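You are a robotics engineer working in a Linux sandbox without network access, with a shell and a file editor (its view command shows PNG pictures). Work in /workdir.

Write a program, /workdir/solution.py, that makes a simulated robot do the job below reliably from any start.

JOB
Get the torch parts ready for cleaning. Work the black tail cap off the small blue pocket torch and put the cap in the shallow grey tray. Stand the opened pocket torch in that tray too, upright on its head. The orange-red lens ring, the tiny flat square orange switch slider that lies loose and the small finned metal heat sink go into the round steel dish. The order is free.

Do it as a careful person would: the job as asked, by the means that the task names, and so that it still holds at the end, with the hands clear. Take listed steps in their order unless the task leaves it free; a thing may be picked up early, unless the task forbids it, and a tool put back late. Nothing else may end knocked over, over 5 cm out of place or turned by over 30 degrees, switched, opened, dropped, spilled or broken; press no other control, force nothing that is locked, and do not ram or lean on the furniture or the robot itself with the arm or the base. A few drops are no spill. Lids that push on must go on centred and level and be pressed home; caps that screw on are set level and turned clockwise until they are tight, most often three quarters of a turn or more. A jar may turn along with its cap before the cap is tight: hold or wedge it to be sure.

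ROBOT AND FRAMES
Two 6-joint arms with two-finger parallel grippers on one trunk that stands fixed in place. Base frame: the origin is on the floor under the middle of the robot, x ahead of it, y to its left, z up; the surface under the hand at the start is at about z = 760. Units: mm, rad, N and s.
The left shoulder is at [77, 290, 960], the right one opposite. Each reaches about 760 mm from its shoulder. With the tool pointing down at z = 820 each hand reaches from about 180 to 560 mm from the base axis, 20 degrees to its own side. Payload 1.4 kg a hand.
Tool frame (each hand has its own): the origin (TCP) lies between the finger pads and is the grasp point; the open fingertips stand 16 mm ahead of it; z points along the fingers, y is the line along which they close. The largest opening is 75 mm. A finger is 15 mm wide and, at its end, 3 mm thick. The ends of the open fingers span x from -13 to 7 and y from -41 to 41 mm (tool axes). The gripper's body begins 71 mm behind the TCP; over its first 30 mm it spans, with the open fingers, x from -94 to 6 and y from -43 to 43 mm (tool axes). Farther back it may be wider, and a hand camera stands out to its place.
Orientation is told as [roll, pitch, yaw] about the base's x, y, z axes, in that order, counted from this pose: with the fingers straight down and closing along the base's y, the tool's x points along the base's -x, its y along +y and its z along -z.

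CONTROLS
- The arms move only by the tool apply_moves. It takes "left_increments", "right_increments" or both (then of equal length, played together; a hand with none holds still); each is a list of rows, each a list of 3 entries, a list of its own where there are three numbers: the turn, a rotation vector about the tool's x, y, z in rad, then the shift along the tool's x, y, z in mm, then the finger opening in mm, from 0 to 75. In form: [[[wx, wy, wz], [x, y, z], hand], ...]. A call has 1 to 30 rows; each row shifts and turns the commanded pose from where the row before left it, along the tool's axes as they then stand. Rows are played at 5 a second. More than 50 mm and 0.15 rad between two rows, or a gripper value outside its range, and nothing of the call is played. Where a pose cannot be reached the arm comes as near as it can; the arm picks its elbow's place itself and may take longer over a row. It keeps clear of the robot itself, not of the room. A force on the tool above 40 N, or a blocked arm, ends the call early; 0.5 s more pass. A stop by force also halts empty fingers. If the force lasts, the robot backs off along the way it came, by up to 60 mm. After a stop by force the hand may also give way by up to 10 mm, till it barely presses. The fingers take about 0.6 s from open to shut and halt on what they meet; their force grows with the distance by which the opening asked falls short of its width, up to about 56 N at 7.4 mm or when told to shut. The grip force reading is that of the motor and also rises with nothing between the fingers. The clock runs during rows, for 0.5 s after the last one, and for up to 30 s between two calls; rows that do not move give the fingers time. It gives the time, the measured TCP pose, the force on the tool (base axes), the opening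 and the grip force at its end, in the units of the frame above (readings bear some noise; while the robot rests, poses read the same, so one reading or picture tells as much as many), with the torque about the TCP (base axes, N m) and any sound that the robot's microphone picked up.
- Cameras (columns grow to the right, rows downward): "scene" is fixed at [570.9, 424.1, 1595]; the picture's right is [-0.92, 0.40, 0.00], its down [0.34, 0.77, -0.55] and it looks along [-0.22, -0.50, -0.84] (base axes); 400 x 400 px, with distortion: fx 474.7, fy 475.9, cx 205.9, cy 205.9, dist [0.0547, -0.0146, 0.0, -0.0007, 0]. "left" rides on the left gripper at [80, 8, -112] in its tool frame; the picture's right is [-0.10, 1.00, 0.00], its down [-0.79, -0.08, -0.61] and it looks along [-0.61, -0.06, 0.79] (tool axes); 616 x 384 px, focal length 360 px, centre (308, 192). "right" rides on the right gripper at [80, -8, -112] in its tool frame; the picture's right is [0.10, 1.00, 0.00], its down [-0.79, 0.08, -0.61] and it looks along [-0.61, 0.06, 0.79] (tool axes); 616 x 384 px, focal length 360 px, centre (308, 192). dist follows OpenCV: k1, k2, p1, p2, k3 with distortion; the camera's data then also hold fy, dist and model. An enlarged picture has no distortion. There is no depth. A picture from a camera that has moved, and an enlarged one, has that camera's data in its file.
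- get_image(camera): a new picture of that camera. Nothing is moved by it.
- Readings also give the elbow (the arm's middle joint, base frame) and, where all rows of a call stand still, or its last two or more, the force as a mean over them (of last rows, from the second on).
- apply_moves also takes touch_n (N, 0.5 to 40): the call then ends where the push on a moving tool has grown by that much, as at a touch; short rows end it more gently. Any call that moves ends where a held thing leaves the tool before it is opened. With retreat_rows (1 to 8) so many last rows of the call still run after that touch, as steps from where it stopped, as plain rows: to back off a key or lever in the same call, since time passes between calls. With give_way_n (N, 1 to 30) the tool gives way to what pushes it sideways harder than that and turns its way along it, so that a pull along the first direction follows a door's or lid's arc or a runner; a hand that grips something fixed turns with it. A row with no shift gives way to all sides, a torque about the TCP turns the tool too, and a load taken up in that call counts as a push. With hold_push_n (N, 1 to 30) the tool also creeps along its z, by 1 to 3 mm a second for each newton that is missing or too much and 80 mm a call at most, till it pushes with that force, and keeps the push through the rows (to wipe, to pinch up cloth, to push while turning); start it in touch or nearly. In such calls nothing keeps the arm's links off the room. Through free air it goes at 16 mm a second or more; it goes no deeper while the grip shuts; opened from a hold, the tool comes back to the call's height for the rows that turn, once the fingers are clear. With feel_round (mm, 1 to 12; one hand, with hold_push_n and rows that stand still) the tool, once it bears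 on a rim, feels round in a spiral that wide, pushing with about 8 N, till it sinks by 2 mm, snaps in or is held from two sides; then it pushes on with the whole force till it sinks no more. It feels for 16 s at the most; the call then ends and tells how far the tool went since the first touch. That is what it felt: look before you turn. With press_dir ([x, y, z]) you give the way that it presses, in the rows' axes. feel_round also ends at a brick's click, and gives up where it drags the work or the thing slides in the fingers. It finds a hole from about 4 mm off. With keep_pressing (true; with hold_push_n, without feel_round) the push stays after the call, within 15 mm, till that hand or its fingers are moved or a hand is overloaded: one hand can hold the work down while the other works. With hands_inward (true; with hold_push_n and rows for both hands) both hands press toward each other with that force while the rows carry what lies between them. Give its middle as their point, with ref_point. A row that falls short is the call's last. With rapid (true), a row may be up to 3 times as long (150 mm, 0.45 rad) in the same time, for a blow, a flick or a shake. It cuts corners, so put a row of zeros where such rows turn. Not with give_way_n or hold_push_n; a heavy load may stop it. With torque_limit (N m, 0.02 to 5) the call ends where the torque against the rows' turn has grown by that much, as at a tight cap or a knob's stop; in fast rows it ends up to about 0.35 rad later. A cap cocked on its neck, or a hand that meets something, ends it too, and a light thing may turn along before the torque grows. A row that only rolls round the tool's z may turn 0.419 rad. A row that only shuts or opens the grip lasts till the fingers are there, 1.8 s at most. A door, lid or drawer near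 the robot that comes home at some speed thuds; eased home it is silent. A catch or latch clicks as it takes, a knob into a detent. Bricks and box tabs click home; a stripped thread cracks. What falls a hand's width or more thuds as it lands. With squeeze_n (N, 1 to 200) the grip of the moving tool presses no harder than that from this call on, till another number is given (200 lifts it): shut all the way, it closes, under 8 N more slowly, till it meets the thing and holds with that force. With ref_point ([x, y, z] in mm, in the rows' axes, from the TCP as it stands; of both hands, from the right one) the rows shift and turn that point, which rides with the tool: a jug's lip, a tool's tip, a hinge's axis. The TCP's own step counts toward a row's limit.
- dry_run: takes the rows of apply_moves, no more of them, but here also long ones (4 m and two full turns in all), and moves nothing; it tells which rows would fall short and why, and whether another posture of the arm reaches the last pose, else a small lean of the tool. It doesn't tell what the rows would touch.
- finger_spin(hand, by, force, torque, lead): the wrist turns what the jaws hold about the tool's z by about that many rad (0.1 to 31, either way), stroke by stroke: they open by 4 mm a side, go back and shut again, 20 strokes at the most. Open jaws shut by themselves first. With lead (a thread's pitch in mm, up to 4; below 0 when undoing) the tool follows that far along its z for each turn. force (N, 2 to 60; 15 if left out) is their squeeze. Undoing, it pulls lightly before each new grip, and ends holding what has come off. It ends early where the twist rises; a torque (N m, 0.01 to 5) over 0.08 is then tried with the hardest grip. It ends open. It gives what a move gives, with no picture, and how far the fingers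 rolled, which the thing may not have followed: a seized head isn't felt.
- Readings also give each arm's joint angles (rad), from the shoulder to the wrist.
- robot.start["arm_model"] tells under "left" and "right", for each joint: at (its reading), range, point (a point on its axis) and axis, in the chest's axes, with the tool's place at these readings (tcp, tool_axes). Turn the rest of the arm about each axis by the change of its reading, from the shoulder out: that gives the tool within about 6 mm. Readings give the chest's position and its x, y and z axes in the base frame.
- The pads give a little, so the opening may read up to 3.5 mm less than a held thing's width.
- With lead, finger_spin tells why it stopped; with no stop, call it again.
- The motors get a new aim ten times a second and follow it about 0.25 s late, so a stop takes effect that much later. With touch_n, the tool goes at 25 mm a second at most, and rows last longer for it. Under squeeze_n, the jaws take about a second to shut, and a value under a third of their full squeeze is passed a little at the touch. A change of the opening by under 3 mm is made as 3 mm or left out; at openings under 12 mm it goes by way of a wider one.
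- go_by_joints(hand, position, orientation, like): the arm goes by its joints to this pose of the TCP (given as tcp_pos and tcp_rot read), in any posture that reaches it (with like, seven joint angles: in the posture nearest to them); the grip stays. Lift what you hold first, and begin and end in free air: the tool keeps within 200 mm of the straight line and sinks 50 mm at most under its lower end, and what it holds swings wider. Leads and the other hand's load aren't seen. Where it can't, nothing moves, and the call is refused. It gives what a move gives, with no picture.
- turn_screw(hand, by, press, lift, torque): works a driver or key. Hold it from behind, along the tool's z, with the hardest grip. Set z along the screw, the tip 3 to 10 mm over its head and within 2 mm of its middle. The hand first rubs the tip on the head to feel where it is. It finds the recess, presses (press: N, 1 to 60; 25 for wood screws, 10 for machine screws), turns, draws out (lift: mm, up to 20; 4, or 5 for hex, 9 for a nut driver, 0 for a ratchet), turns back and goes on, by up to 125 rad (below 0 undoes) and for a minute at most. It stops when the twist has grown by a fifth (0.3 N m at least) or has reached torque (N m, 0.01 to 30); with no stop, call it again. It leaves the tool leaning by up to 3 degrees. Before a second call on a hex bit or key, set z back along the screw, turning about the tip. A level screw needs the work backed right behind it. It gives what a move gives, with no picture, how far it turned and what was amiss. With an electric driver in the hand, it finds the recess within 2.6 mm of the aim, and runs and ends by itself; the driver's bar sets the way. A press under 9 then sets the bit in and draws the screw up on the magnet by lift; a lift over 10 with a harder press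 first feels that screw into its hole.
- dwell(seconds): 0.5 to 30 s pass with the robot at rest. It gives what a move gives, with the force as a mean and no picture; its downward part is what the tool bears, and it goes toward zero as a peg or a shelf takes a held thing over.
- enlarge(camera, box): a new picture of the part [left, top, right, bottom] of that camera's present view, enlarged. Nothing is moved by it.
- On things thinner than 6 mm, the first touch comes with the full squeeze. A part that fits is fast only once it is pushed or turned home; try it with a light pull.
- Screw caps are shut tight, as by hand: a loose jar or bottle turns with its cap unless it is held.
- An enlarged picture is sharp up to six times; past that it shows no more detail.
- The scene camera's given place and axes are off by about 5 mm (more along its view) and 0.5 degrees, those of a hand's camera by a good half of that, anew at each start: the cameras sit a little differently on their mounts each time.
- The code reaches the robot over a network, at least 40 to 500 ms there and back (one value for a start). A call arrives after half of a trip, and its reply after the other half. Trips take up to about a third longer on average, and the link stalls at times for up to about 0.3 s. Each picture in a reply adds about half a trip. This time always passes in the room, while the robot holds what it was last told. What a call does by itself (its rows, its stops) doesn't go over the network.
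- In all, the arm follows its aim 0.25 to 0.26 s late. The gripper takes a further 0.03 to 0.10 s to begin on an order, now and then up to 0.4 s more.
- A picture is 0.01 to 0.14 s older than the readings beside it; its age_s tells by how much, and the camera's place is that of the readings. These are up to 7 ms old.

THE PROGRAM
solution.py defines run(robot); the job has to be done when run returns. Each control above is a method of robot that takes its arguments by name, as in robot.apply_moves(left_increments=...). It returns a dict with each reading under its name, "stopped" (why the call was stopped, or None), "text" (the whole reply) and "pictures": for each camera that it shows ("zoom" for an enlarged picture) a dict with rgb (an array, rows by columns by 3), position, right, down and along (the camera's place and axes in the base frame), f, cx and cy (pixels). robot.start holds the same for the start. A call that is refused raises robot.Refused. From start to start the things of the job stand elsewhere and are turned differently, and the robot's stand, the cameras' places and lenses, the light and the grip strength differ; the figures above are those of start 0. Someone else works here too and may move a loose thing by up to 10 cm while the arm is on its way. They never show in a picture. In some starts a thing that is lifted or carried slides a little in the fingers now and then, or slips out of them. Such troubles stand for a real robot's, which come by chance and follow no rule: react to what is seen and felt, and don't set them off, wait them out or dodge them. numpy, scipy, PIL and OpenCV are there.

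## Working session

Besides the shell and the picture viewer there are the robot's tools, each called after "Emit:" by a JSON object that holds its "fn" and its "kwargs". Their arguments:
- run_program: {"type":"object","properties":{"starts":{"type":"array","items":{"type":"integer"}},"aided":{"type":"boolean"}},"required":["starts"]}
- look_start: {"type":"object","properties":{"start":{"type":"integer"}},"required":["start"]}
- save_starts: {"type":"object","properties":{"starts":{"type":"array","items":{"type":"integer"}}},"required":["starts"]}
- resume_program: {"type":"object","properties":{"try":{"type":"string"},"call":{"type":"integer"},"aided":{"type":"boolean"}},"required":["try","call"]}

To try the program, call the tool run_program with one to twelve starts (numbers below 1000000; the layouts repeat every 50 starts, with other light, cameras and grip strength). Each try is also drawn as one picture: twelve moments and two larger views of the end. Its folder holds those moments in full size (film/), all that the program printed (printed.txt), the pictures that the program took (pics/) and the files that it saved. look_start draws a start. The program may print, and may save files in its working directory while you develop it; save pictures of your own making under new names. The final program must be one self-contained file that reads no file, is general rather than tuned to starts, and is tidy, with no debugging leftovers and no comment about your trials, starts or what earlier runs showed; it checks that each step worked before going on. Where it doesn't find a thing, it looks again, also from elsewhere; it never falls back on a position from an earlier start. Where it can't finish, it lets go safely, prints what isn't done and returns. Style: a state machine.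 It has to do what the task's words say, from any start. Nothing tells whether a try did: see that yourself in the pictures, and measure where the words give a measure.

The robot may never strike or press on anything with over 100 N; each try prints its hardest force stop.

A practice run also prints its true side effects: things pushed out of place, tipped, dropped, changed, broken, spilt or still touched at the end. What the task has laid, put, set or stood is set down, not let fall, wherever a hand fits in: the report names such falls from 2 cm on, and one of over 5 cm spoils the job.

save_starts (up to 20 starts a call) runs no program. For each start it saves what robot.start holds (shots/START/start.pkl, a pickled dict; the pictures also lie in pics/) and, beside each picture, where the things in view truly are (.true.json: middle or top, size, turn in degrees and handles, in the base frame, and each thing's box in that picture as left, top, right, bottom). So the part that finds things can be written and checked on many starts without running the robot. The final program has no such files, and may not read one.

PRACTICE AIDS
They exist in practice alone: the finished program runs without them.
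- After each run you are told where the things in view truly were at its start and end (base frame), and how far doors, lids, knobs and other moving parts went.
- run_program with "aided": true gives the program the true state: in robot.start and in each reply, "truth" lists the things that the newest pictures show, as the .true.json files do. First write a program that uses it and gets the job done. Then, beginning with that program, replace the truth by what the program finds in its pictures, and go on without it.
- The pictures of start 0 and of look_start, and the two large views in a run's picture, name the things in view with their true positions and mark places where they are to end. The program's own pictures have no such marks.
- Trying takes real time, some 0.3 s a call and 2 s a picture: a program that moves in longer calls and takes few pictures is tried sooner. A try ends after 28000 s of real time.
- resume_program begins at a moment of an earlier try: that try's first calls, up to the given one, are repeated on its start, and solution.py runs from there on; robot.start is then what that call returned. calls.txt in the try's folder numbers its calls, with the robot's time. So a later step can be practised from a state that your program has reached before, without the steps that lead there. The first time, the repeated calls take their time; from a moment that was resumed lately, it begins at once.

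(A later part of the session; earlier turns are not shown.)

```bash
cd /workdir/dev; cat p1_view.py
```

```text
# ---------------------------------------------------------------- pictures

class View:
    """A colour-balanced picture with its pinhole camera and the pixels that may be used."""

    def __init__(self, rgb, eye, axes, f, centre, usable=None):
        self.eye, self.axes, self.f, self.centre = np.asarray(eye, float), axes, f, np.asarray(centre, float)
        self.usable = np.ones(rgb.shape[:2], bool) if usable is None else usable
        self.rgb = self.balanced(rgb.astype(np.float32))
        r, g, b = cv2.split(cv2.GaussianBlur(self.rgb, (0, 0), 0.8))
        grey = (r + g + b) / 3
        self.channels = {"orange": r - g, "blue": b - r, "dark": -25 * np.log(grey + 15),
                         "any": 50 * np.log(grey + 15)}
        self.grey = grey
        redness, blueness = (r - g) / (r + g + 30), (b - r) / (b + r + 15)
        self.colours = {"orange": (redness > 0.11) & (r - g > 1.2 * (g - b)) & self.usable,
                        "blue": (blueness > 0.2) & (blueness < 0.62) & (b > 1.2 * g) & (g > r) & self.usable,
                        "dark": (grey < 52) & (blueness < 0.25) & self.usable}

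    def balanced(self, rgb):
        """Scales the colours so that the light table top is a neutral grey of fixed brightness."""
        pixels = rgb[::3, ::3][self.usable[::3, ::3]]
        if len(pixels) < 20:
            return rgb
        light = pixels.min(axis=1)
        low, high = np.percentile(light, [60, 90])
        white = np.median(pixels[(light >= low) & (light <= high)], axis=0) + 1
        return rgb * np.float32(160 / white)

    def project(self, points):
        seen = (np.asarray(points, float) - self.eye) @ self.axes
        return self.f * seen[..., :2] / np.maximum(seen[..., 2:], 1.0) + self.centre - 0.5

    def ray(self, pixel):
        xy = (np.asarray(pixel, float) + 0.5 - self.centre) / self.f
        return np.concatenate([xy, np.ones_like(xy[..., :1])], axis=-1) @ self.axes.T

    def at_height(self, pixel, z):
        ray = self.ray(pixel)
        return self.eye + ray * ((z - self.eye[2]) / np.minimum(ray[..., 2:], -1e-3))

    def pixels_per_mm(self, point):
        return self.f / max((np.asarray(point) - self.eye) @ self.axes[:, 2], 1.0)

    @staticmethod
    def sample(image, pixels):
        return ndimage.map_coordinates(image, [pixels[..., 1], pixels[..., 0]], order=1, cval=0.0)

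    def shows(self, pixels):
        return ndimage.map_coordinates(self.usable, [pixels[..., 1], pixels[..., 0]], order=0, cval=False)

    def hide(self, shape, fit):
        """Takes a known thing out of all further searches."""
        pixels = self.project(fit.place(shape.hull + 4 * unit(shape.hull - shape.middle)))
        self.usable = cv2.fillConvexPoly(np.uint8(self.usable), cv2.convexHull(np.int32(pixels)), 0) > 0
        self.colours = {name: pixels & self.usable for name, pixels in self.colours.items()}

    def find_edges(self, pixels, outward, channel, reach):
        """Offset and strength of the best edge within reach of each pixel, along its outward normal."""
        steps = np.arange(-int(reach) - 2, int(reach) + 3)
        line = pixels[:, None] + steps[None, :, None] * outward[:, None]
        sideways = (outward[:, ::-1] * [1, -1])[:, None]
        profile = sum(self.sample(self.channels[channel], line + k * sideways) for k in (-1.5, 0, 1.5)) / 3
        drop = profile[:, :-2] - profile[:, 2:]
        if channel == "any":
            drop = np.abs(drop)
        shown = self.shows(line)
        drop = drop * (shown[:, :-2] & shown[:, 2:])
        left, middle, right = drop[:, :-2], drop[:, 1:-1], drop[:, 2:]
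        peaks = np.where((middle >= left) & (middle >= right), middle, 0)
        best = np.argmax(np.sqrt(np.maximum(peaks, 0)) * np.exp(-0.5 * (steps[2:-2] / reach) ** 2), axis=1)
        a, b, c = (m[np.arange(len(best)), best] for m in (left, middle, right))
        offset = steps[2:-2][best] + np.clip(0.5 * (c - a) / np.maximum(2 * b - a - c, 1e-6), -0.5, 0.5)
        strength = np.clip((peaks[np.arange(len(best)), best] - 3) / 7, 0, 1)
        return offset, strength, shown[:, len(steps) // 2]


def camera_axes(picture):
    return Rotation.from_matrix(np.array([picture["right"], picture["down"], picture["along"]]).T).as_matrix()


# ---------------------------------------------------------------- shapes

def along_polygon(corners, spacing):
    """Evenly spread points on a closed polygon, with their tangents."""
    sides = np.roll(corners, -1, axis=0) - corners
    ends = np.r_[0, np.cumsum(np.linalg.norm(sides, axis=1))]
    places = np.arange(spacing / 2, ends[-1], spacing)
    side = np.searchsorted(ends, places) - 1
    tangents = unit(sides[side])
    return corners[side] + tangents * (places - ends[side])[:, None], tangents


class Shape:
    """A thing's form over its foot: the points of its hull, the channel that shows it and its distinct yaws."""

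    def __init__(self, hull, channel, yaws=(0.0,)):
        self.hull, self.channel, self.yaws = np.vstack(hull), channel, yaws
        self.top = self.hull[:, 2].max()
        self.radius = float(np.linalg.norm(self.hull[:, :2], axis=1).max())
        self.middle = UP * self.top / 2
        self.thing, self.posture = self, Fit(np.zeros(3))

    @property
    def round(self):
        return len(self.yaws) == 1

    def gaps(self, points):
        """How far the points stay clear of the thing."""
        return np.maximum(np.hypot(points[:, 0], points[:, 1]) - self.radius,
                          np.abs(points[:, 2] - self.top / 2) - self.top / 2)


class Solid(Shape):
    """A convex thing, seen by its silhouette."""

    def __init__(self, hull, channel, spacing, yaws=(0.0,)):
        super().__init__(hull, channel, yaws)
        self.spacing = spacing

    def silhouette(self, eye):
        seen = (self.hull - eye) @ swing(UP, self.middle - eye)
        order = cv2.convexHull(np.float32(1000 * seen[:, :2] / np.maximum(seen[:, 2:], 1.0)), returnPoints=False)
        return self.hull[order[:, 0]]

    def outline(self, eye):
        """Stretches of visible edge: (channel, points, tangents, directions to the outer side)."""
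        points, tangents = along_polygon(self.silhouette(eye), self.spacing)
        return [(self.channel, points, tangents, unit(points - self.middle))]

    def patches(self, eye):
        """Convex point sets to paint in this order, each with whether it has the thing's colour."""
        return [(self.hull, True)]


class Ring(Solid):
    """An open ring: the silhouette, and the rim of the hole."""

    def __init__(self, outer, inner, height):
        super().__init__([circle(outer - 0.6, 0), circle(outer, 0.55 * height), circle(outer - 0.4, height)],
                         "orange", 2.0)
        self.hole = circle(inner, height)

    def outline(self, eye):
        near = self.hole[unit(self.hole[:, :2]) @ unit(eye[:2]) > 0.3]
        return super().outline(eye) + [("orange", near, unit(np.cross(UP, near)), -unit(near * [1, 1, 0]))]

    def patches(self, eye):
        fall = (self.hole - eye) * self.hole[0, 2] / max(eye[2] - self.hole[0, 2], 1.0) * [0.7, 0.7, 0]
        lens = np.vstack([self.hole, self.hole - fall])
        inside = np.hypot(*lens[:, :2].T) < np.hypot(*self.hole[0, :2]) + 0.01
        inside &= np.hypot(*(lens + fall.mean(axis=0))[:, :2].T) < np.hypot(*self.hole[0, :2]) + 0.5
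        return [(self.hull, True)] + ([(lens[inside], False)] if inside.sum() > 2 else [])


class Torch(Shape):
    """The pocket torch, as a profile turned about its axis: z runs from its head to its tail."""

    HEIGHTS = np.array([0.0, 12.0, 18.5, 32.0, 75.9, 76.0, 92.0])
    RADII = np.array([17.5, 17.2, 17.2, 11.8, 12.0, 12.35, 12.35])
    BLUE_FROM, BARREL_END, CAP_END, BORE = 12.0, 76.0, 92.0, 8.25

    def __init__(self, capped):
        self.rings = [circle(r, z, 24) for z, r in zip(self.HEIGHTS, self.RADII)]
        super().__init__(self.rings if capped else self.rings[:-1], "blue")
        self.capped, self.middle = capped, UP * 42.0

    def width(self, z):
        return np.interp(z, self.HEIGHTS, self.RADII)

    def crosses(self, points, directions, low, high):
        """Whether rays from these points pass through the torch between two heights."""
        path = points[:, None] + directions[:, None] * np.arange(1.5, 110, 1.5)[None, :, None]
        z = path[..., 2]
        return ((z > low) & (z < high) & (np.hypot(path[..., 0], path[..., 1]) < self.width(z) - 0.25)).any(axis=1)

    def flanks(self, eye, low, high):
        z = np.arange(low, high, 1.5)
        r, slope = self.width(z), self.width(z + 0.05) * 10 - self.width(z - 0.05) * 10
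        cosine = (r - slope * (z - eye[2])) / max(np.hypot(*eye[:2]), 1e-6)
        z, r, slope, cosine = (np.tile(v[np.abs(cosine) < 1], 2) for v in (z, r, slope, cosine))
        azimuth = heading(eye) + np.arccos(cosine) * np.repeat([1, -1], len(z) // 2)
        outward = np.c_[np.cos(azimuth), np.sin(azimuth), np.zeros(len(z))]
        return outward * r[:, None] + UP * z[:, None], unit(outward * slope[:, None] + UP), outward

    def hoop(self, z, radius, outer_side):
        points = circle(radius, z, 60)
        outward = unit(points * [1, 1, 0])
        return points, np.cross(UP, outward), outward * outer_side[0] + UP * outer_side[1]

    def outline(self, eye):
        low, high = self.BLUE_FROM, self.BARREL_END
        parts = [("blue", self.flanks(eye, low + 1, high - 1), (low, high)),
                 ("blue", self.hoop(low, self.width(low), (0, -1)), None),
                 ("blue", self.hoop(self.HEIGHTS[2], self.RADII[2], (1, 0)), (0, self.top))]
        if self.capped:
            parts += [("blue", self.hoop(high, self.RADII[-1], (0, 1)), None),
                      ("dark", self.flanks(eye, high + 1.5, self.top - 1), (0, self.top)),
                      ("dark", self.hoop(self.top - 0.3, self.RADII[-1] - 0.3, (0, 1)), (0, self.top))]
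        else:
            parts += [("blue", self.hoop(high, self.width(high - 1), (0, 1)), (0, self.top))]
        stretches = []
        for channel, (points, tangents, outward), backdrop in parts:
            sight = unit(points - eye)
            keep = ~self.crosses(points, -sight, 0, self.top)
            if backdrop:
                keep &= ~self.crosses(points, sight, *backdrop)
            else:
                keep &= np.sum(unit(points * [1, 1, 0]) * sight, axis=1) < -0.15
            stretches.append((channel, points[keep], tangents[keep], outward[keep]))
        if not self.capped and eye[2] > high + 0.3 * np.hypot(*eye[:2]):
            stretches.append(("dark", *self.hoop(high, self.BORE, (1, 0))))
        return stretches

    def patches(self, eye):
        bands = [(np.vstack(self.rings[i:i + 2]), 0 < i < 4) for i in (0, 1, 2, 3) + ((5,) if self.capped else ())]
        if not self.capped:
            bands.append((circle(self.BORE, self.top, 24), False))
        return bands if eye[2] > self.middle[2] else bands[::-1]


class Vessel(Solid):
    """A dish or tray, seen by the two edges of its rim, the edge of its floor and its silhouette."""

    grain = 1.2

    def __init__(self, outer, inner, floor, wall, yaws):
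        super().__init__([outer] + wall, "any", 3.0, yaws)
        self.floor, self.mouth = floor[0, 2], inner
        self.rims = [along_polygon(rim, self.spacing) for rim in (outer, inner)]
        self.floor_edge = along_polygon(floor, self.spacing)

    def holds(self, points):
        """How far inside the mouth these points lie, seen from above."""
        inward = np.cross(UP, unit(np.roll(self.mouth, -1, axis=0) - self.mouth))
        return (points @ inward.T - np.sum(self.mouth * inward, axis=1)).min(axis=-1)

    def gaps(self, points):
        return np.maximum(np.abs(self.holds(points) + 1.5) - 1.5, points[:, 2] - self.top)

    def outline(self, eye):
        points, tangents = self.floor_edge
        open_to_view = self.holds(points + (eye - points) * (self.top - self.floor) / (eye[2] - self.floor)) > 0
        wall, along = along_polygon(self.silhouette(eye), self.spacing)
        low = wall[:, 2] < self.top - 3
        edges = self.rims + [(points[open_to_view], tangents[open_to_view]), (wall[low], along[low])]
        return [("any", points, tangents, unit(points - self.middle)) for points, tangents in edges]


class HeatSink(Shape):
    """A block of upright fins that run along its y."""

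    SIZE, FINS, FIN, PLATE = np.array([22.0, 20.0, 13.0]), 7, 1.0, 2.5
    grain = 0.3

    def __init__(self):
        x, y, z = self.SIZE * [0.5, 0.5, 1]
        super().__init__([[a, b, c] for a in (-x, x) for b in (-y, y) for c in (0, z)], "any",
                         deg(np.arange(0, 180, 4)))
        flanks = np.add.outer(np.linspace(-1, 1, self.FINS) * (x - self.FIN / 2), [-self.FIN / 2, self.FIN / 2]).ravel()

        def border(*corners):
            return list(zip(corners, corners[1:] + corners[:1]))

        self.faces = [(UP, [([a, -y, z], [a, y, z]) for a in flanks]),
                      (-UP, border([-x, -y, 0], [x, -y, 0], [x, y, 0], [-x, y, 0]))]
        for s in (-1, 1):
            ends = [([a, s * y, self.PLATE], [a, s * y, z]) for a in flanks] + [([-x, s * y, 0], [x, s * y, 0])]
            side = border([s * x, -y, 0], [s * x, y, 0], [s * x, y, z], [s * x, -y, z])
            self.faces += [([0, s, 0], ends), ([s, 0, 0], side)]

    def outline(self, eye):
        stretches = []
        for normal, lines in self.faces:
            if (eye - lines[0][0]) @ normal > 0:
                for a, b in np.array(lines):
                    points = np.linspace(a, b, int(np.linalg.norm(b - a)) + 1)
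                    tangents = np.tile(unit(b - a), (len(points), 1))
                    stretches.append((points, tangents, np.cross(tangents, eye - points)))
        return [("any", *map(np.vstack, zip(*stretches)))]


class Tipped(Shape):
    """A thing that has been turned over by a rotation vector (in degrees). Its foot is under its middle."""

    def __init__(self, thing, rotation, yaws):
        R = turn(deg(rotation))
        posture = Fit(np.r_[-(R @ thing.middle)[:2], -(thing.hull @ R[2]).min()], R)
        super().__init__([posture.place(thing.hull)], thing.channel, deg(yaws))
        self.thing, self.posture = thing, posture

    @property
    def grain(self):
        return self.thing.grain

    def gaps(self, points):
        return self.thing.gaps(self.posture.local(points))

    def outline(self, eye):
        return [(channel, self.posture.place(points), tangents @ self.posture.R.T, outward @ self.posture.R.T)
                for channel, points, tangents, outward in self.thing.outline(self.posture.local(eye))]

    def patches(self, eye):
        return [(self.posture.place(points), coloured)
                for points, coloured in self.thing.patches(self.posture.local(eye))]


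class Fingertips:
    """The ends of both fingers, in the tool frame, at a given opening."""

    END, CORNER = 16.0, 5.0
    EDGE = np.array([[CORNER, 5.0, 4.0], [CORNER, 2.9, END - 0.8], [CORNER, 1.8, END], [CORNER, 0, END - 0.8],
                     [CORNER - 11, 0, END - 0.8]])

    def __init__(self, opening):
        self.opening = opening

    def outline(self, eye):
        points, tangents = along_polygon(self.EDGE, 0.4)
        keep = np.abs(tangents @ unit(self.EDGE[0] - self.EDGE[-1])) < 0.999
        points, tangents = points[keep], tangents[keep]
        outward = points - self.EDGE.mean(axis=0)
        return [("dark", (points + [0, self.opening / 2, 0]) * side, tangents * side, outward * side)
                for side in ([1, 1, 1], [1, -1, 1])]


SLIDER = Solid([rounded_rectangle(14, 9, 0.8, 0.3), rounded_rectangle(14, 9, 0.8, 2.7)], "orange", 0.7,
               deg([0, 45, 90, 135]))
CAP = Solid([circle(12.35, 0.3), circle(12.35, 15.7)], "dark", 1.0)
RING = Ring(25.0, 22.0, 11.0)
CAPPED_TORCH, OPEN_TORCH = Torch(True), Torch(False)
HEAT_SINK = HeatSink()
DISH = Vessel(circle(49.3, 40.5), circle(47.3, 40.5), circle(20, 5.5),
              [circle(47.3, 28), circle(43.7, 16), circle(32.3, 6), circle(20, 0)], [0.0])
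TRAY = Vessel(rounded_rectangle(200, 150, 11, 24.5), rounded_rectangle(194, 144, 8, 24.5),
              rounded_rectangle(188, 138, 8, 4), [rounded_rectangle(196, 146, 11, 0.5)], deg(np.arange(0, 180, 2)))

# The forms in which each thing can rest, the usual one first.
FORMS = {thing: [thing] for thing in (SLIDER, CAP, RING, CAPPED_TORCH, OPEN_TORCH, HEAT_SINK, DISH, TRAY)}
FORMS[CAP].append(Tipped(CAP, [0, 90, 0], range(0, 180, 20)))
FORMS[CAPPED_TORCH].append(Tipped(CAPPED_TORCH, [0, 94, 0], range(0, 360, 12)))
FORMS[OPEN_TORCH].append(Tipped(OPEN_TORCH, [0, 95, 0], range(0, 360, 12)))
FORMS[HEAT_SINK] += [Tipped(HEAT_SINK, rotation, range(0, span, 4))
                     for rotation, span in (([90, 0, 0], 360), ([0, 90, 0], 360), ([0, 180, 0], 180))]


# ---------------------------------------------------------------- fitting shapes to pictures

def edge_residuals(view, shape, fit, reach):
    """For the shape's outline: how far the picture's edges lie off, how clear they are, and the Jacobian."""
    found = []
    for channel, points, tangents, outward in shape.outline(fit.local(view.eye)):
        if len(points) == 0:
            continue
        places = fit.place(points)
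        pixels = view.project(places)
        normal = unit(view.project(fit.place(points + 0.1 * tangents)) - pixels)[:, ::-1] * [1, -1]
        side = np.sum(normal * (view.project(fit.place(points + 0.1 * outward)) - pixels), axis=1)
        normal *= np.where(side < 0, -1, 1)[:, None]
        offset, strength, shown = view.find_edges(pixels, normal, channel, reach)
        seen = (places - view.eye) @ view.axes
        depth = np.maximum(seen[:, 2:], 1.0)
        slope = np.c_[normal, -np.sum(normal * seen[:, :2], axis=1, keepdims=True) / depth] @ view.axes.T
        slope *= view.f / depth
        found.append((offset, strength, shown, np.c_[slope, np.cross(places - fit.p, slope)]))
    return [np.concatenate(column) for column in zip(*found)]


def refine(view, shape, guess, spread, reach_mm=4.0, prior=None):
    """Fits the shape's outline to the picture's edges.

    spread says how far the pose may lie from the prior: along x, y, z (mm), and about them (rad).
    """
    prior = prior or guess
    fit, stiffness = Fit(guess.p, guess.R), np.diag(1 / np.square(spread))
    scale = view.pixels_per_mm(guess.p)
    tolerance = max(1.0, 0.3 * scale)
    for reach in np.geomspace(max(reach_mm * scale, 3), 2 * tolerance + 1, 8):
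        offset, strength, shown, jacobian = edge_residuals(view, shape, fit, reach)
        away = np.r_[fit.p - prior.p, turn_vector(fit.R @ prior.R.T)]
        step = np.zeros(6)
        for _ in range(4):
            weight = strength / (1 + ((offset - jacobian @ step) / (0.3 * reach)) ** 2)
            weight *= 30 / len(offset) / (0.12 * reach) ** 2
            step = np.linalg.solve(jacobian.T * weight @ jacobian + stiffness,
                                   jacobian.T * weight @ offset - stiffness @ away)
        fit = Fit(fit.p + step[:3], turn(step[3:]) @ fit.R)
    offset, strength, shown, _ = edge_residuals(view, shape, fit, 2 * tolerance + 1)
    agreeing = (strength > 0.2) & (np.abs(offset) < 1.3 * tolerance)
    return Fit(fit.p, fit.R, agreeing[shown].sum() / max(shown.sum(), 1), shown.mean())


def painted(view, shape, fit):
    """The pixels where the shape's colour should show."""
    mask = np.zeros(view.usable.shape, np.uint8)
    for points, coloured in shape.patches(fit.local(view.eye)):
        hull = cv2.convexHull(np.int32(np.clip(view.project(fit.place(points)), -4000, 4000) * 8))
        cv2.fillConvexPoly(mask, hull, int(coloured), shift=3)
    return mask > 0


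def colour_match(view, shape, fit):
    """Overlap, from 0 to 1, of the shape's colour as expected and as seen in and round it."""
    expected = painted(view, shape, fit) & view.usable
    margin = 2 * int(3 * min(view.pixels_per_mm(fit.p), 10)) + 3
    around = cv2.dilate(expected.astype(np.uint8), np.ones((margin, margin), np.uint8)) > 0
    seen = view.colours[shape.channel] & around
    return (seen & expected).sum() / max((seen | expected).sum(), 1)


def moved_to_pixel(view, shape, fit, pixel, on_table):
    """The fit shifted, over the table or across the view, so that its middle shows at the pixel."""
    middle = fit.place(shape.middle)
    if on_table:
        place = view.at_height(pixel, middle[2])
    else:
        place = view.eye + unit(view.ray(pixel)) * np.linalg.norm(middle - view.eye)
    return Fit(fit.p + place - middle, fit.R)


def centred_on_colour(view, shape, fit, within_mm, on_table):
    """The fit shifted to where its painted shape covers most of its colour."""
    expected = painted(view, shape, fit)
    rows, columns = np.nonzero(expected)
    if len(rows) < 4:
        return fit
    reach = int(min(within_mm * view.pixels_per_mm(fit.p), 150)) + 1
    evidence = np.pad(np.float32(view.colours[shape.channel]) - np.float32(0.4) * view.usable, reach)
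    top, bottom, left, right = rows.min(), rows.max() + 1, columns.min(), columns.max() + 1
    score = cv2.matchTemplate(evidence[top:bottom + 2 * reach, left:right + 2 * reach],
                              np.float32(expected[top:bottom, left:right]), cv2.TM_CCORR)
    shift = np.array(cv2.minMaxLoc(score)[3]) - reach
    return moved_to_pixel(view, shape, fit, view.project(fit.place(shape.middle)) + shift, on_table)


def find_coloured(view, shape, guess, spread, within_mm, on_table=True):
    """The best fit of a coloured thing near the guess, or None."""
    count, _, stats, middles = cv2.connectedComponentsWithStats(np.uint8(view.colours[shape.channel]))
    seeds = [guess]
    for i in 1 + np.argsort(-stats[1:count, cv2.CC_STAT_AREA])[:40]:
        seed = moved_to_pixel(view, shape, guess, middles[i], on_table)
        if np.linalg.norm(seed.p - guess.p) < within_mm and min(np.linalg.norm(seed.p - s.p) for s in seeds) > 6:
            if 0.15 < stats[i, cv2.CC_STAT_AREA] / max(painted(view, shape, seed).sum(), 1) < 4:
                seeds.append(seed)
    best, best_score = None, 0.0
    for seed in seeds:
        starts = [centred_on_colour(view, shape, Fit(seed.p, seed.R @ turn(UP * yaw)), 20, on_table)
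                  for yaw in shape.yaws]
        matches = np.array([colour_match(view, shape, start) for start in starts])
        for start in (starts[i] for i in np.argsort(-matches)[:5] if matches[i] > 0.2):
            fit = refine(view, shape, start, spread, min(5.0, shape.radius / 3))
            fit = refine(view, shape, fit, spread, min(2.0, shape.radius / 6), start)
            match = colour_match(view, shape, fit)
            plausible = min(match + 0.15, fit.support, fit.shown) > 0.38
            fit.support = (fit.support + match) / 2
            score = fit.support * min(fit.shown + 0.4, 1)
            if plausible and fit.support > 0.46 and score > best_score:
                best, best_score = fit, score
    return best


class Plan:
    """A picture laid out on a level plane, with the direction of its edges (as a doubled angle)."""

    def __init__(self, view, low, high, z, grain):
        self.low, self.z, self.grain, self.eye = np.asarray(low, float), z, grain, view.eye
        x, y = np.meshgrid(*(np.arange(a, b, grain) for a, b in zip(low, high)))
        places = np.dstack([x, y, np.full_like(x, z)])
        self.pixels = pixels = view.project(places)
        scale = view.pixels_per_mm(places[len(x) // 2, x.shape[1] // 2]) * grain
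        image = view.sample(cv2.GaussianBlur(view.channels["any"], (0, 0), max(0.4 * scale - 0.4, 0.1)), pixels)
        shown = view.shows(pixels) & ((places - view.eye) @ view.axes[:, 2] > 1)
        self.shown = np.float32(cv2.erode(np.uint8(shown), np.ones((5, 5), np.uint8)))
        gx, gy = (cv2.Sobel(image, cv2.CV_32F, *order) / 8 for order in ((1, 0), (0, 1)))
        faint = float(1.6 * np.clip(scale, 0.33, 1.0)) ** 2
        self.steepness = np.hypot(gx, gy) * self.shown
        self.field = np.dstack([gx * gx - gy * gy, 2 * gx * gy]) * (self.shown / (gx * gx + gy * gy + faint))[..., None]

    def place(self, cell):
        return np.r_[self.low + np.asarray(cell, float) * self.grain, self.z]

    def cast(self, points):
        """Where points in space show in the plan, in cells."""
        sight = points - self.eye
        return ((self.eye + sight * ((self.z - self.eye[2]) / sight[:, 2:]))[:, :2] - self.low) / self.grain

    def match(self, shape, fit, unseen_cost):
        """For each shift of the fit: how well the edges agree with its outline. Also the cell of no shift."""
        points, tangents = (np.vstack([stretch[k] for stretch in shape.outline(fit.local(self.eye))]) for k in (1, 2))
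        cells = self.cast(fit.place(points))
        across = unit(self.cast(fit.place(points + 0.1 * tangents)) - cells) @ [1j, -1]
        cells = np.round(cells).astype(int)
        corner = cells.min(axis=0)
        columns, rows = (cells - corner).T
        pattern = np.zeros((rows.max() + 1, columns.max() + 1, 3), np.float32)
        np.add.at(pattern, (rows, columns), np.c_[(across ** 2).real, (across ** 2).imag, np.ones(len(rows))])
        pattern /= np.maximum(pattern[..., 2:], 1)
        if any(np.greater(pattern.shape[:2], self.shown.shape)):
            return np.zeros((1, 1)), corner
        agreement = cv2.matchTemplate(self.field, pattern[..., :2].copy(), cv2.TM_CCORR)
        shown = cv2.matchTemplate(self.shown, pattern[..., 2].copy(), cv2.TM_CCORR)
        return agreement / (shown + unseen_cost * (pattern[..., 2].sum() - shown)), corner


def find_outlined(view, shape, guess, within_mm, yaws, unseen_cost):
    """The best match of a thing's edges on the table near the guess; its support tells how good that is."""
    half = within_mm + shape.radius + 25
    plan = Plan(view, guess.p[:2] - half, guess.p[:2] + half, guess.p[2] + shape.top, shape.grain)
    best = Fit(guess.p, guess.R)
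    for yaw in yaws:
        score, corner = plan.match(shape, Fit(guess.p, turn(UP * yaw)), unseen_cost)
        near = np.ix_(*(np.abs(np.arange(count) - zero) * plan.grain <= reach
                        for count, zero, reach in zip(score.shape, corner[::-1], np.broadcast_to(within_mm, 2)[::-1])))
        allowed = np.zeros(score.shape, np.uint8)
        allowed[near] = 1
        _, top, _, cell = cv2.minMaxLoc(score, allowed)
        if top > best.support:
            best = Fit(guess.p + np.r_[(cell - corner) * plan.grain, 0], turn(UP * yaw), top)
    return best


def locate(view, shape, guess, within_mm, height_doubt, known=False):
    """A thing that rests on a level surface near the guess, or None.

    Of a known thing the yaw is about right already, and a small part in view is enough.
    """
    guess = Fit(guess.p, turn(UP * guess.yaw))
    spread = [30, 30, height_doubt, 0.008 * height_doubt, 0.008 * height_doubt, 0.5]
    if shape.channel != "any":
        return find_coloured(view, shape, guess, spread, np.linalg.norm(within_mm))
    if known:
        yaws = [guess.yaw] if shape.round else guess.yaw + np.arange(-5, 6) * shape.yaws[1]
        heights = height_doubt * np.linspace(-3, 3, 5) if isinstance(shape, Vessel) else [0.0]
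        fits = [find_outlined(view, shape, Fit(guess.p + UP * z, guess.R), within_mm, yaws, 0.1) for z in heights]
        if shape is DISH:
            finer = [refine(view, shape, refine(view, shape, fit, spread, 5.0), spread, 2.0, fit) for fit in fits]
            fits = [Fit(b.p, a.R, (a.support + 2 * b.support) / 3) for a, b in zip(fits, finer)]
        fit = max(fits, key=lambda candidate: candidate.support)
    else:
        fit = find_outlined(view, shape, guess, within_mm, shape.yaws, 0.4)
        if flat_distance(fit.p, guess.p) > 30:
            fit = find_outlined(view, shape, fit, 45, shape.yaws, 0.4)
    return fit if fit.support > 0.44 else None
```

```bash
cd /workdir/dev; cat p2_hand.py
```

```text
# ---------------------------------------------------------------- the arms

class Chain:
    """Kinematics of one arm, from the robot's own model."""

    JOINTS = [0, 1, 3, 4, 5, 6]
    SLACK = np.array([4, 13, 8, 6, 5, 5]) / 1000  # friction stops each joint this far short of its command

    def __init__(self, model, chest):
        self.q0, self.limits, self.points, axes = (np.array(model[key], float)[self.JOINTS]
                                                   for key in ("at", "range", "point", "axis"))
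        self.points, self.axes = self.points + chest, unit(axes)
        self.tcp = np.array(model["tcp"]) + chest
        self.tool = Rotation.from_matrix(np.array(model["tool_axes"]).T).as_matrix()
        self.base = self.points[0] * [1, 1, 0]

    def forward(self, q):
        R, t, axes, points = np.eye(3), np.zeros(3), [], []
        for axis, point, angle in zip(self.axes, self.points, q - self.q0):
            axes.append(R @ axis)
            points.append(R @ point + t)
            joint = turn(axis * angle)
            R, t = R @ joint, t + R @ (point - joint @ point)
        return R @ self.tcp + t, R @ self.tool, np.array(axes), np.array(points)

    def inverse(self, p, R):
        """Joint angles for a pose, and how far they stay from their limits (negative: out of reach)."""
        q = np.array([heading(p - self.base) * self.axes[0, 2], 0.7, 1.4, 0.6, np.pi / 2, 0.0])
        for _ in range(40):
            at, tool, axes, points = self.forward(q)
            error = np.r_[p - at, 200 * turn_vector(R @ tool.T)]
            if np.linalg.norm(error) < 0.05:
                return q, float(np.minimum(q - self.limits[:, 0], self.limits[:, 1] - q).min())
            jacobian = np.vstack([np.cross(axes, at - points).T, 200 * axes.T])
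            step = np.linalg.solve(jacobian.T @ jacobian + 25 * np.eye(6), jacobian.T @ error)
            q = q + step * min(1.0, 0.4 / np.abs(step).max())
        return q, -1.0


def tool_axes(azimuth, lean=0.0, roll=0.0):
    """Fingers down and leaning toward an azimuth, the camera behind them, then rolled about the fingers."""
    return turn(UP * azimuth) @ turn([0, -lean, 0]) @ DOWNWARD @ turn(UP * roll)


def interpolated(start, end, step_mm=30.0, step_rad=0.12):
    (p0, R0), (p1, R1) = start, end
    w = turn_vector(R0.T @ R1)
    count = int(max(1, np.ceil(np.linalg.norm(p1 - p0) / step_mm), np.ceil(np.linalg.norm(w) / step_rad)))
    return [(p0 + (p1 - p0) * k / count, R0 @ turn(w * k / count)) for k in range(1, count + 1)]


def eased(count):
    """Shares of a way, up to the whole of it, in steps that start and end gently."""
    return np.sin(np.linspace(0, np.pi / 2, count + 1)[1:]) ** 1.7


def drawn_back(p, R, height=CRUISE):
    """The position from which the tool comes to p along its fingers, starting at this height."""
    return p - R[:, 2] * max(height - p[2], 0.0) / max(-R[2, 2], 0.3)


class Rig:
    """The robot, with its newest readings."""

    def __init__(self, robot):
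        self.robot, self.start, self.readings = robot, robot.start, robot.start

    def call(self, control, **arguments):
        reply = getattr(self.robot, control)(**arguments)
        if "left_tcp_pos" in reply:
            self.readings = reply
        return reply

    def picture(self, camera, box=None):
        if box is None:
            return self.call("get_image", camera=camera)["pictures"][camera]
        return self.call("enlarge", camera=camera, box=[int(round(v)) for v in box])["pictures"]["zoom"]


def box_round(pixels, size, narrowest):
    """A box of the picture's own proportions that holds the pixels and lies inside the picture."""
    size = np.array(size, float)
    low, high = pixels.min(axis=0), pixels.max(axis=0)
    half = size / 2 * np.clip(((high - low) / size).max(), narrowest, 1.0)
    middle = np.clip((low + high) / 2, half, size - half)
    return np.r_[middle - half, middle + half]


class Hand:
    """One arm with its gripper and camera."""

    OPEN = 75.0
    FINGER = np.array([[5, 0, 16], [5, 3, 16], [-6, 0, 16], [-6, 3, 16], [6, 2, -56], [6, 24, -60],
                       [-30, 0, -8], [-94, 6, -62], [-94, 24, -62]], float)
    BODY = np.array([[x, y, z] for x in (-94, 6) for y in (-90, 90) for z in (-63, -71)], float)

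    def __init__(self, rig, side):
        self.rig, self.side = rig, side
        self.mirror = np.array([1.0, 1.0 if side == "left" else -1.0, 1.0])
        start = rig.start
        self.chain = Chain(start["arm_model"][side], np.array(start["chest position"], float))
        self.asked_opening = min(self.opening, self.OPEN)
        picture = start["pictures"][side]
        self.lens = picture["f"], np.array([picture["cx"], picture["cy"]]), picture["rgb"].shape[1::-1]
        self.camera_axes = self.R.T @ camera_axes(picture)
        self.camera_place = self.R.T @ (picture["position"] - self.p)
        self.camera_shift = np.zeros(3)
        self.trail = np.zeros(6)
        self.load, self.held, self.load_width, self.load_lean = None, None, 0.0, 0.0

    def reading(self, name):
        return np.array(self.rig.readings[f"{self.side}_{name}"], float)

    @property
    def p(self):
        return self.reading("tcp_pos")

    @property
    def R(self):
        return Rotation.from_euler("xyz", self.reading("tcp_rot")).as_matrix() @ DOWNWARD

    @property
    def pose(self):
        return self.p, self.R

    @property
    def joints(self):
        return self.reading("joint angles")[Chain.JOINTS]

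    @property
    def opening(self):
        return float(self.reading("opening"))

    @property
    def eye(self):
        return self.p + self.R @ (self.camera_place + self.camera_shift)

    @property
    def carried(self):
        """Where the load is."""
        return Fit(*self.pose).carrying(self.held)

    def resting_point(self, R):
        """The tool's point that lies under the load's middle, level with its lowest point, at this orientation."""
        hull = self.held.place(self.load.hull) @ R.T
        return R.T @ np.r_[(hull.min(axis=0) + hull.max(axis=0))[:2] / 2, hull[:, 2].min()]

    def azimuth(self, point):
        return heading(point - self.chain.base)

    def reaches(self, p, R, spare=0.0):
        """Whether the arm reaches a pose, with so many mm to spare."""
        return self.chain.inverse(p + spare * level(self.azimuth(p)), R)[1] > 0.08

    def run(self, poses, pause=0, **options):
        """Runs through the poses, counted from where the tool is read to be."""
        rows, (p0, R0), start = [], self.pose, self.joints
        for p, R in poses:
            rows.append([turn_vector(R0.T @ R).tolist(), (R0.T @ (p - p0)).tolist(), float(self.asked_opening)])
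            p0, R0 = p, R
        rows += [[[0, 0, 0], [0, 0, 0], float(self.asked_opening)]] * pause
        for first in range(0, len(rows), 30):
            reply = self.rig.call("apply_moves", **{f"{self.side}_increments": rows[first:first + 30]}, **options)
            if reply["stopped"]:
                raise Trouble(f"the {self.side} arm was stopped: {reply['stopped']}")
        moved = self.joints - start
        self.trail = np.where(np.abs(moved) > 0.0035, np.sign(moved) * Chain.SLACK, self.trail)

    def move(self, p, R, within=np.inf):
        """Goes straight to a pose, taking up the joints' slack, and corrects until it is close enough."""
        for _ in range(5):
            (p0, R0), q = self.pose, self.joints
            wanted = self.chain.inverse(p, R)[0] - self.chain.inverse(p0, R0)[0]
            trail = np.where(np.abs(wanted) > 0.0015, np.sign(wanted) * Chain.SLACK, self.trail)
            (here, axes), (lead, lead_axes) = (self.chain.forward(at)[:2] for at in (q, q + trail - self.trail))
            w = turn_vector(R0.T @ R)
            count = 2 + int(max(np.linalg.norm(p - p0) / 20, np.linalg.norm(w) / 0.07,
                                min(np.abs(wanted).max() / 0.06, 12)))
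            self.trail = trail
            self.run([(p0 + (p - p0) * share + lead - here, lead_axes @ axes.T @ R0 @ turn(w * share))
                      for share in eased(count)])
            if np.linalg.norm(self.p - p) < within:
                return

    def travel(self, p, R, within=np.inf, step=35.0):
        """Goes to a distant pose by an even turn of all joints."""
        end, margin = self.chain.inverse(p, R)
        if margin < 0:
            raise Trouble(f"out of the {self.side} arm's reach")
        start = self.joints
        poses = [self.pose]
        for share in eased(int(np.abs(end - start).max() / 0.08) + 2):
            at, tool = self.chain.forward(start + (end - start) * share)[:2]
            at[2] = max(at[2], min(self.p[2], p[2]))
            poses += interpolated(poses[-1], (at, tool), step, 0.14)
        self.run(poses[1:])
        if np.linalg.norm(self.p - p) > within:
            self.move(p, R, within)

    def rise(self):
        """Goes up to the cruising height: straight up where the arm can, else back along the fingers."""
        p, R = self.pose
        if p[2] < CRUISE - 10:
            above = np.r_[p[:2], CRUISE]
            self.move(above if self.reaches(above, R, 30) else drawn_back(p, R), R)

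    def fly(self, p, R):
        """Goes to a distant pose above all that stands on the table."""
        self.rise()
        self.travel(p, R)

    def grip(self, opening, squeeze=200.0):
        self.asked_opening = opening
        self.run([], pause=2, squeeze_n=squeeze)
        return self.opening

    def grasp(self, shape, fit, width, squeeze, lean):
        """Shuts the fingers on a thing of this width, which can be set down with the tool at this lean."""
        self.note_load(fit)
        opening = self.grip(0.0, squeeze)
        if not -4.5 < opening - width < max(2.0, 0.2 * width):
            raise Trouble(f"the {self.side} fingers shut to {opening:.1f} mm instead of {width:.0f}")
        self.load, self.load_width, self.load_lean = shape, opening, lean

    def note_load(self, fit):
        self.held = Fit(self.R.T @ (fit.p - self.p), self.R.T @ fit.R)

    def holds(self):
        return self.load is not None and self.opening > 0.5 * self.load_width

    def check_load(self):
        if not self.holds():
            raise Trouble(f"the {self.side} hand has lost its load")

    def release(self, opening):
        self.load = None
        self.grip(min(opening, self.OPEN))

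    def touch_down(self, distance):
        """Sinks until the tool rests on something, which is expected that far below. Returns whether it does."""
        lowest = self.p[2] - distance - 25
        self.move(self.p - UP * max(distance - 8, 4), self.R)
        for _ in range(12):
            before = self.p
            self.run([], pause=5, hold_push_n=3, press_dir=(self.R.T @ -UP).tolist())
            if self.p[2] < lowest:
                break
            if np.linalg.norm(self.p - before) < 1.5:
                return True
        return False

    def calibrate_camera(self):
        """Finds where the camera really sits from the fingertips in its picture. Returns whether that worked."""
        f, centre, size = self.lens
        tips = Fingertips(self.opening)
        points = np.vstack([stretch[1] for stretch in tips.outline(None)])
        seen = (np.vstack([points + 9, points - 9]) - self.camera_place) @ self.camera_axes
        picture = self.rig.picture(self.side, box_round(f * seen[:, :2] / seen[:, 2:] + centre, size, 0.2))
        view = View(picture["rgb"], self.camera_place, self.camera_axes, picture["f"], (picture["cx"], picture["cy"]))
        nominal, spread = Fit(np.zeros(3)), [5, 5, 5, 0.005, 0.005, 0.005]
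        fit = max((refine(view, tips, Fit([x, y, 0]), spread, 4.0, nominal)
                   for x in (-5, 0, 5) for y in (-3, 0, 3)), key=lambda candidate: candidate.support)
        if fit.support < 0.6:
            return False
        self.camera_shift = -fit.p
        return True

    def look(self, at=None, radius=0.0):
        """A view from the hand's camera, enlarged round a point if one is given, with the gripper masked out."""
        f, centre, size = self.lens
        box = None
        if at is not None:
            seen = (self.R.T @ (at - self.p) - self.camera_place - self.camera_shift) @ self.camera_axes
            box = box_round(f * (seen[:2] + [[-radius], [radius]]) / max(seen[2], 1.0) + centre, size, 0.25)
        picture = self.rig.picture(self.side, box)
        axes = camera_axes(picture)
        R = axes @ self.camera_axes.T
        centre = np.array([picture["cx"], picture["cy"]])
        hidden = np.zeros(picture["rgb"].shape[:2], np.uint8)
        finger = self.FINGER + [0, self.opening / 2, 0]
        for part in (finger, finger * [1, -1, 1], self.BODY):
            seen = (part - self.camera_place - self.camera_shift) @ self.camera_axes
            pixels = picture["f"] * seen[:, :2] / seen[:, 2:] + centre
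            cv2.fillConvexPoly(hidden, cv2.convexHull(np.int32(pixels)), 1)
        usable = cv2.dilate(hidden, np.ones((5, 5), np.uint8)) == 0
        return View(picture["rgb"], picture["position"] + R @ self.camera_shift, axes, picture["f"], centre, usable)
```

```bash
cd /workdir/dev; cat p3_scene.py p4_plan.py
```

```text
# ---------------------------------------------------------------- finding things on the table

AREA_LOW, AREA_HIGH = np.array([260.0, -540.0]), np.array([750.0, 460.0])
AREA_MIDDLE = np.r_[(AREA_LOW + AREA_HIGH) / 2, TABLE]


class Overview:
    """The fixed camera."""

    PIXELS_PER_MM = 1.15

    def __init__(self, rig):
        self.rig = rig
        picture = rig.start["pictures"]["scene"]
        self.whole, self.size = self.view_of(picture), np.array(picture["rgb"].shape[1::-1])

    @staticmethod
    def view_of(picture):
        return View(picture["rgb"], picture["position"], camera_axes(picture), picture["f"],
                    (picture["cx"], picture["cy"]))

    def look(self, at=None, radius=0.0):
        """A close-up round a point, or else a view of the whole work area."""
        if at is None:
            return self.mosaic()
        half = radius * self.whole.pixels_per_mm(at)
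        box = box_round(self.whole.project(at) + [[-half], [half]], self.size, 1 / 6)
        return self.view_of(self.rig.picture("scene", box))

    def mosaic(self):
        """One sharp view, put together from enlarged pictures."""
        whole = self.rig.picture("scene")["rgb"]
        corners = [[x, y, TABLE] for x in (AREA_LOW[0], AREA_HIGH[0]) for y in (AREA_LOW[1], AREA_HIGH[1])]
        pixels = np.clip(self.whole.project(corners), 0, self.size)
        low, high = pixels.min(axis=0), pixels.max(axis=0)
        zoom = max(self.PIXELS_PER_MM / self.whole.pixels_per_mm(AREA_MIDDLE), 1.0)
        side = np.floor(self.size / zoom)
        f = self.whole.f * zoom
        centre = (self.whole.centre - low) * zoom
        canvas = np.zeros((*np.int32((high - low) * zoom)[::-1], 4), np.uint8)
        counts = np.ceil((high - low) / (side - 4)).astype(int)
        for cell in np.ndindex(*counts):
            corner = np.clip(low - 2 + np.array(cell) * (side - 4), 0, self.size - side).astype(int)
            (left, top), (right, bottom) = corner, corner + side.astype(int)
            tile = self.rig.picture("scene", [left, top, right, bottom])
            gain = whole[top:bottom, left:right].mean(axis=(0, 1)) / (tile["rgb"].mean(axis=(0, 1)) + 0.1)
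            layer = np.uint8(np.dstack([np.clip(tile["rgb"] * gain, 0, 255), np.ones(tile["rgb"].shape[:2])]))
            scale = f / tile["f"]
            shift = centre - 0.5 - scale * (np.array([tile["cx"], tile["cy"]]) - 0.5)
            cv2.warpAffine(layer, np.c_[scale * np.eye(2), shift], canvas.shape[1::-1], canvas,
                           cv2.INTER_LINEAR, cv2.BORDER_TRANSPARENT)
        return View(canvas[..., :3], self.whole.eye, self.whole.axes, f, centre, canvas[..., 3] > 0)


def likely_spots(view, shape):
    """Places where a small thing may lie, the likeliest first: patches of its size on a bare ground."""
    plan = Plan(view, AREA_LOW, AREA_HIGH, TABLE + shape.top / 2, 1.0)
    busy = np.minimum(plan.steepness / 5, 1)
    look = busy if shape.channel == "any" else view.sample(np.float32(view.colours[shape.channel]), plan.pixels)
    bare = (1 - busy) * (view.sample(view.grey, plan.pixels) > 85)

    def mean(image, radii):
        return cv2.blur(image, (int(radii * shape.radius) | 1,) * 2)

    def around(image):
        return (4.6 ** 2 * mean(image, 4.6) - 3.0 ** 2 * mean(image, 3.0)) / (4.6 ** 2 - 3.0 ** 2)

    score = cv2.GaussianBlur((mean(look, 1.3) - around(look)) * np.minimum(around(bare) + 0.4, 1), (0, 0), 1.5)
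    peaks = np.argwhere((score == ndimage.maximum_filter(score, 31)) & (score > 0.2))
    return [plan.place(cell[::-1]) - shape.middle for cell in sorted(peaks, key=lambda c: -score[tuple(c)])]


def find_thing(camera, view, forms, height_doubt):
    """A thing in one of these forms, as (form, fit), or None. Small things are checked in close-ups."""

    def best_of(picture, guess, within, least):
        found = []
        for form in forms:
            fit = locate(picture, form, Fit(guess), within, height_doubt)
            if fit and fit.support > least:
                found.append((form, fit))
                if fit.support > 0.8:
                    break
        return max(found, key=lambda item: item[1].support, default=None)

    if forms[0].radius > 16:
        return best_of(view, AREA_MIDDLE, (AREA_HIGH - AREA_LOW) / 2, 0.44 if forms[0].channel == "any" else 0.6)
    for spot in likely_spots(view, forms[0])[:6]:
        found = best_of(camera.look(spot, 30), spot, 15, 0.75 if forms[0] is CAP else 0.62)
        if found:
            return found
    return None


def has_cap(view, form, fit):
    """Whether the torch that rests there has its cap on."""
    return colour_match(view, CAP, fit.carrying(form.posture).carrying(Fit(UP * Torch.BARREL_END))) > 0.55


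def shows_in_dish(view, part, dish):
    """Whether the view into the dish shows this part."""
    floor = Fit(dish.p + UP * DISH.floor)
    if part.channel == "any":
        return any(find_outlined(view, form, floor, 30, form.yaws, 0.4).support > 0.3 for form in FORMS[part])
    mouth = cv2.fillConvexPoly(np.zeros(view.usable.shape, np.uint8), np.int32(view.project(dish.place(DISH.mouth))), 1)
    return np.count_nonzero(view.colours[part.channel] & (mouth > 0)) > 0.3 * painted(view, part, floor).sum()


# ---------------------------------------------------------------- choosing how the hand comes in

def filled(corners):
    """Points spread through the hull of these corners."""
    return np.vstack([np.linspace(a, b, 9) for i, a in enumerate(corners) for b in corners[:i]])


FINGER_POINTS = filled(Hand.FINGER)
BODY_POINTS = np.vstack([filled(np.array([[x, y, -71.0] for x in (-94, 6) for y in (-60, 60)])),
                         filled(np.array([[x, y, z] for x in (60, 96) for y in (-22, 22) for z in (-130.0, -96.0)]))])
TOE = np.array([Fingertips.CORNER, 0.0, Fingertips.END])

# Heights on the torch's axis, and the tool's points that are brought there.
HEAD_GRIP, CAP_GRIP, TWIST_GRIP, BARREL_GRIP = 9.0, 82.0, 79.0, 69.0
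HEAD_PAD, TAIL_PAD, TWIST_PAD = np.array([-4.0, 0, 4]), np.array([-3.0, 0, 5]), np.array([-1.0, 0, 16])

# How a resting thing is taken: the tool's azimuth counted from the thing's own, the width that the fingers meet,
# the point of the thing's floor where they meet it, and by how much they turn it as they shut.
Grip = namedtuple("Grip", "twist width anchor skew", defaults=(np.zeros(3), 0.0))


class Way:
    """A way for a hand to meet a spot: the tool's azimuth and lean, and the tool's point that comes to the spot."""

    def __init__(self, hand, spot, azimuth, lean, point, opening, cost, grip=None):
        self.hand, self.spot, self.azimuth, self.lean, self.point = hand, spot, azimuth, lean, point
        self.opening, self.cost, self.grip = opening, cost, grip

    def pose(self):
        R = tool_axes(self.azimuth, self.lean)
        return self.spot - R @ self.point, R

    def within_reach(self, spare):
        p, R = self.pose()
        return self.hand.reaches(p, R, spare) and self.hand.reaches(drawn_back(p, R), R)

    def clearance(self, obstacles):
        """The least gap to other things. A load comes straight down, an empty hand along its fingers."""
        p, R = self.pose()
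        finger = FINGER_POINTS + [0, self.opening / 2, 0]
        points = np.vstack([finger, finger * [1, -1, 1], BODY_POINTS])
        if self.hand.load and not self.grip:
            points = np.vstack([points, self.hand.held.place(self.hand.load.hull)])
        else:
            points = np.vstack([points - UP * back for back in (0, 12, 25, 45, 70)])
        lowest = (p + BODY_POINTS @ R.T)[:, 2].min() - TABLE
        return min([lowest] + [shape.gaps(fit.local(p + points @ R.T)).min() for shape, fit in obstacles])


def best_way(ways, obstacles):
    """The cheapest way, with a price on coming near other things or the end of the arm's reach. None if none goes."""
    best, best_cost = None, np.inf
    for way in sorted(ways, key=lambda w: w.cost):
        if way.cost >= best_cost:
            break
        cost = way.cost + 0.3 * max(16 - way.clearance(obstacles), 0) ** 2
        for spare, price in ((12, 80), (28, 18), (45, 0)):
            if cost + price < best_cost and way.within_reach(spare):
                best, best_cost = way, cost + price
    return best


def tail_grip_point(height, lean):
    """Where the torch's foot lies in the frame of a tool that holds it at this height with this lean."""
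    return TAIL_PAD + height * np.array([np.sin(lean), 0, np.cos(lean)])


def toe_point(lean):
    """Where a low thing's foot lies in the frame of a tool whose fingertips stand on the table beside it."""
    return TOE + 5 * np.cos(2 * lean) * np.array([-np.cos(lean), 0, np.sin(lean)])


def ways_to_tail(hand, torch, fit, cost):
    """Ways to take the standing torch by its upper end."""
    height = CAP_GRIP if torch.capped else BARREL_GRIP
    return [Way(hand, fit.p, hand.azimuth(fit.p) + deg(side), deg(lean), tail_grip_point(height, deg(lean)),
                Hand.OPEN, cost + abs(lean - 28) + abs(side) / 3, Grip(0.0, 24.5, UP * height))
            for lean in range(20, 46, 5) for side in range(-45, 46, 15)]


def ways_to_pinch(hand, fit, grips, leans, best_lean, cost):
    """Ways to take a low thing with the fingertips on the table."""
    ways = []
    for grip in grips:
        spot = fit.place(grip.anchor)
        ahead = hand.azimuth(spot)
        side = wrapped(fit.yaw + grip.twist - ahead)
        for lean, room in product(leans, (25, 15) if abs(side) < deg(112) else ()):
            opening = min(grip.width + room + 40 * abs(grip.skew), Hand.OPEN)
            price = abs(lean - best_lean) + 8 * abs(side) + 40 * abs(grip.skew) + grip.width - room / 2
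            ways.append(Way(hand, spot, ahead + side, deg(lean), toe_point(deg(lean)), opening, cost + price, grip))
    return ways


def ways_to_take(hands, form, fit):
    """Ways to take a resting thing. The first of the hands is the one that should have it."""
    leans, ways = range(10, 51, 5), []
    for hand, cost in zip(hands, (0, 100)):
        if isinstance(form, Torch):
            ways += ways_to_tail(hand, form, fit, cost)
        elif isinstance(form.thing, Torch):
            head, barrel = form.posture.place(np.outer([HEAD_GRIP, form.thing.top - 14], UP)) * [1, 1, 0]
            across = [Grip(deg(end - skew), 25.5, barrel, deg(skew)) for end in (0, 180) for skew in range(-45, 46, 15)]
            ways += ways_to_pinch(hand, fit, across, leans, 28, 130 + cost / 5)
            if hand.side == "left":
                ways += ways_to_pinch(hand, fit, [Grip(0.0, 35.0, head)], (0, 5, 10, 15), 0, 0)
        else:
            twists = deg(np.arange(0, 360, 15 if form.round else 90))
            grips = [Grip(twist, np.ptp(form.hull @ level(twist + np.pi / 2))) for twist in twists]
            ways += ways_to_pinch(hand, fit, grips, leans, 14, cost)
    return ways


def ways_to_put(hand, spots, leans, best_lean, room, sides=(-30, 0, 30)):
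    """Ways to set the load down at these spots, which are given with their costs. Angles are in degrees."""
    points = {lean: hand.resting_point(tool_axes(0, deg(lean))) for lean in leans}
    return [Way(hand, spot, hand.azimuth(spot) + deg(side), deg(lean), points[lean],
                min(hand.load_width + room, Hand.OPEN), cost + abs(lean - best_lean) + abs(side) / 3)
            for (spot, cost), lean, side in product(spots, leans, sides)]


def viewing_pose(hand, place, azimuth, ahead):
    """A pose, as upright as the arm allows, that aims the fingers so many mm short of a place on the table."""
    for lean in deg(np.arange(5, 51, 5)):
        R = tool_axes(azimuth, lean)
        p = drawn_back(place - R @ [-ahead, 0, 0], R, CRUISE + 20)
        if hand.reaches(p, R, 35):
            return p, R
    raise Trouble(f"out of the {hand.side} arm's reach")
```

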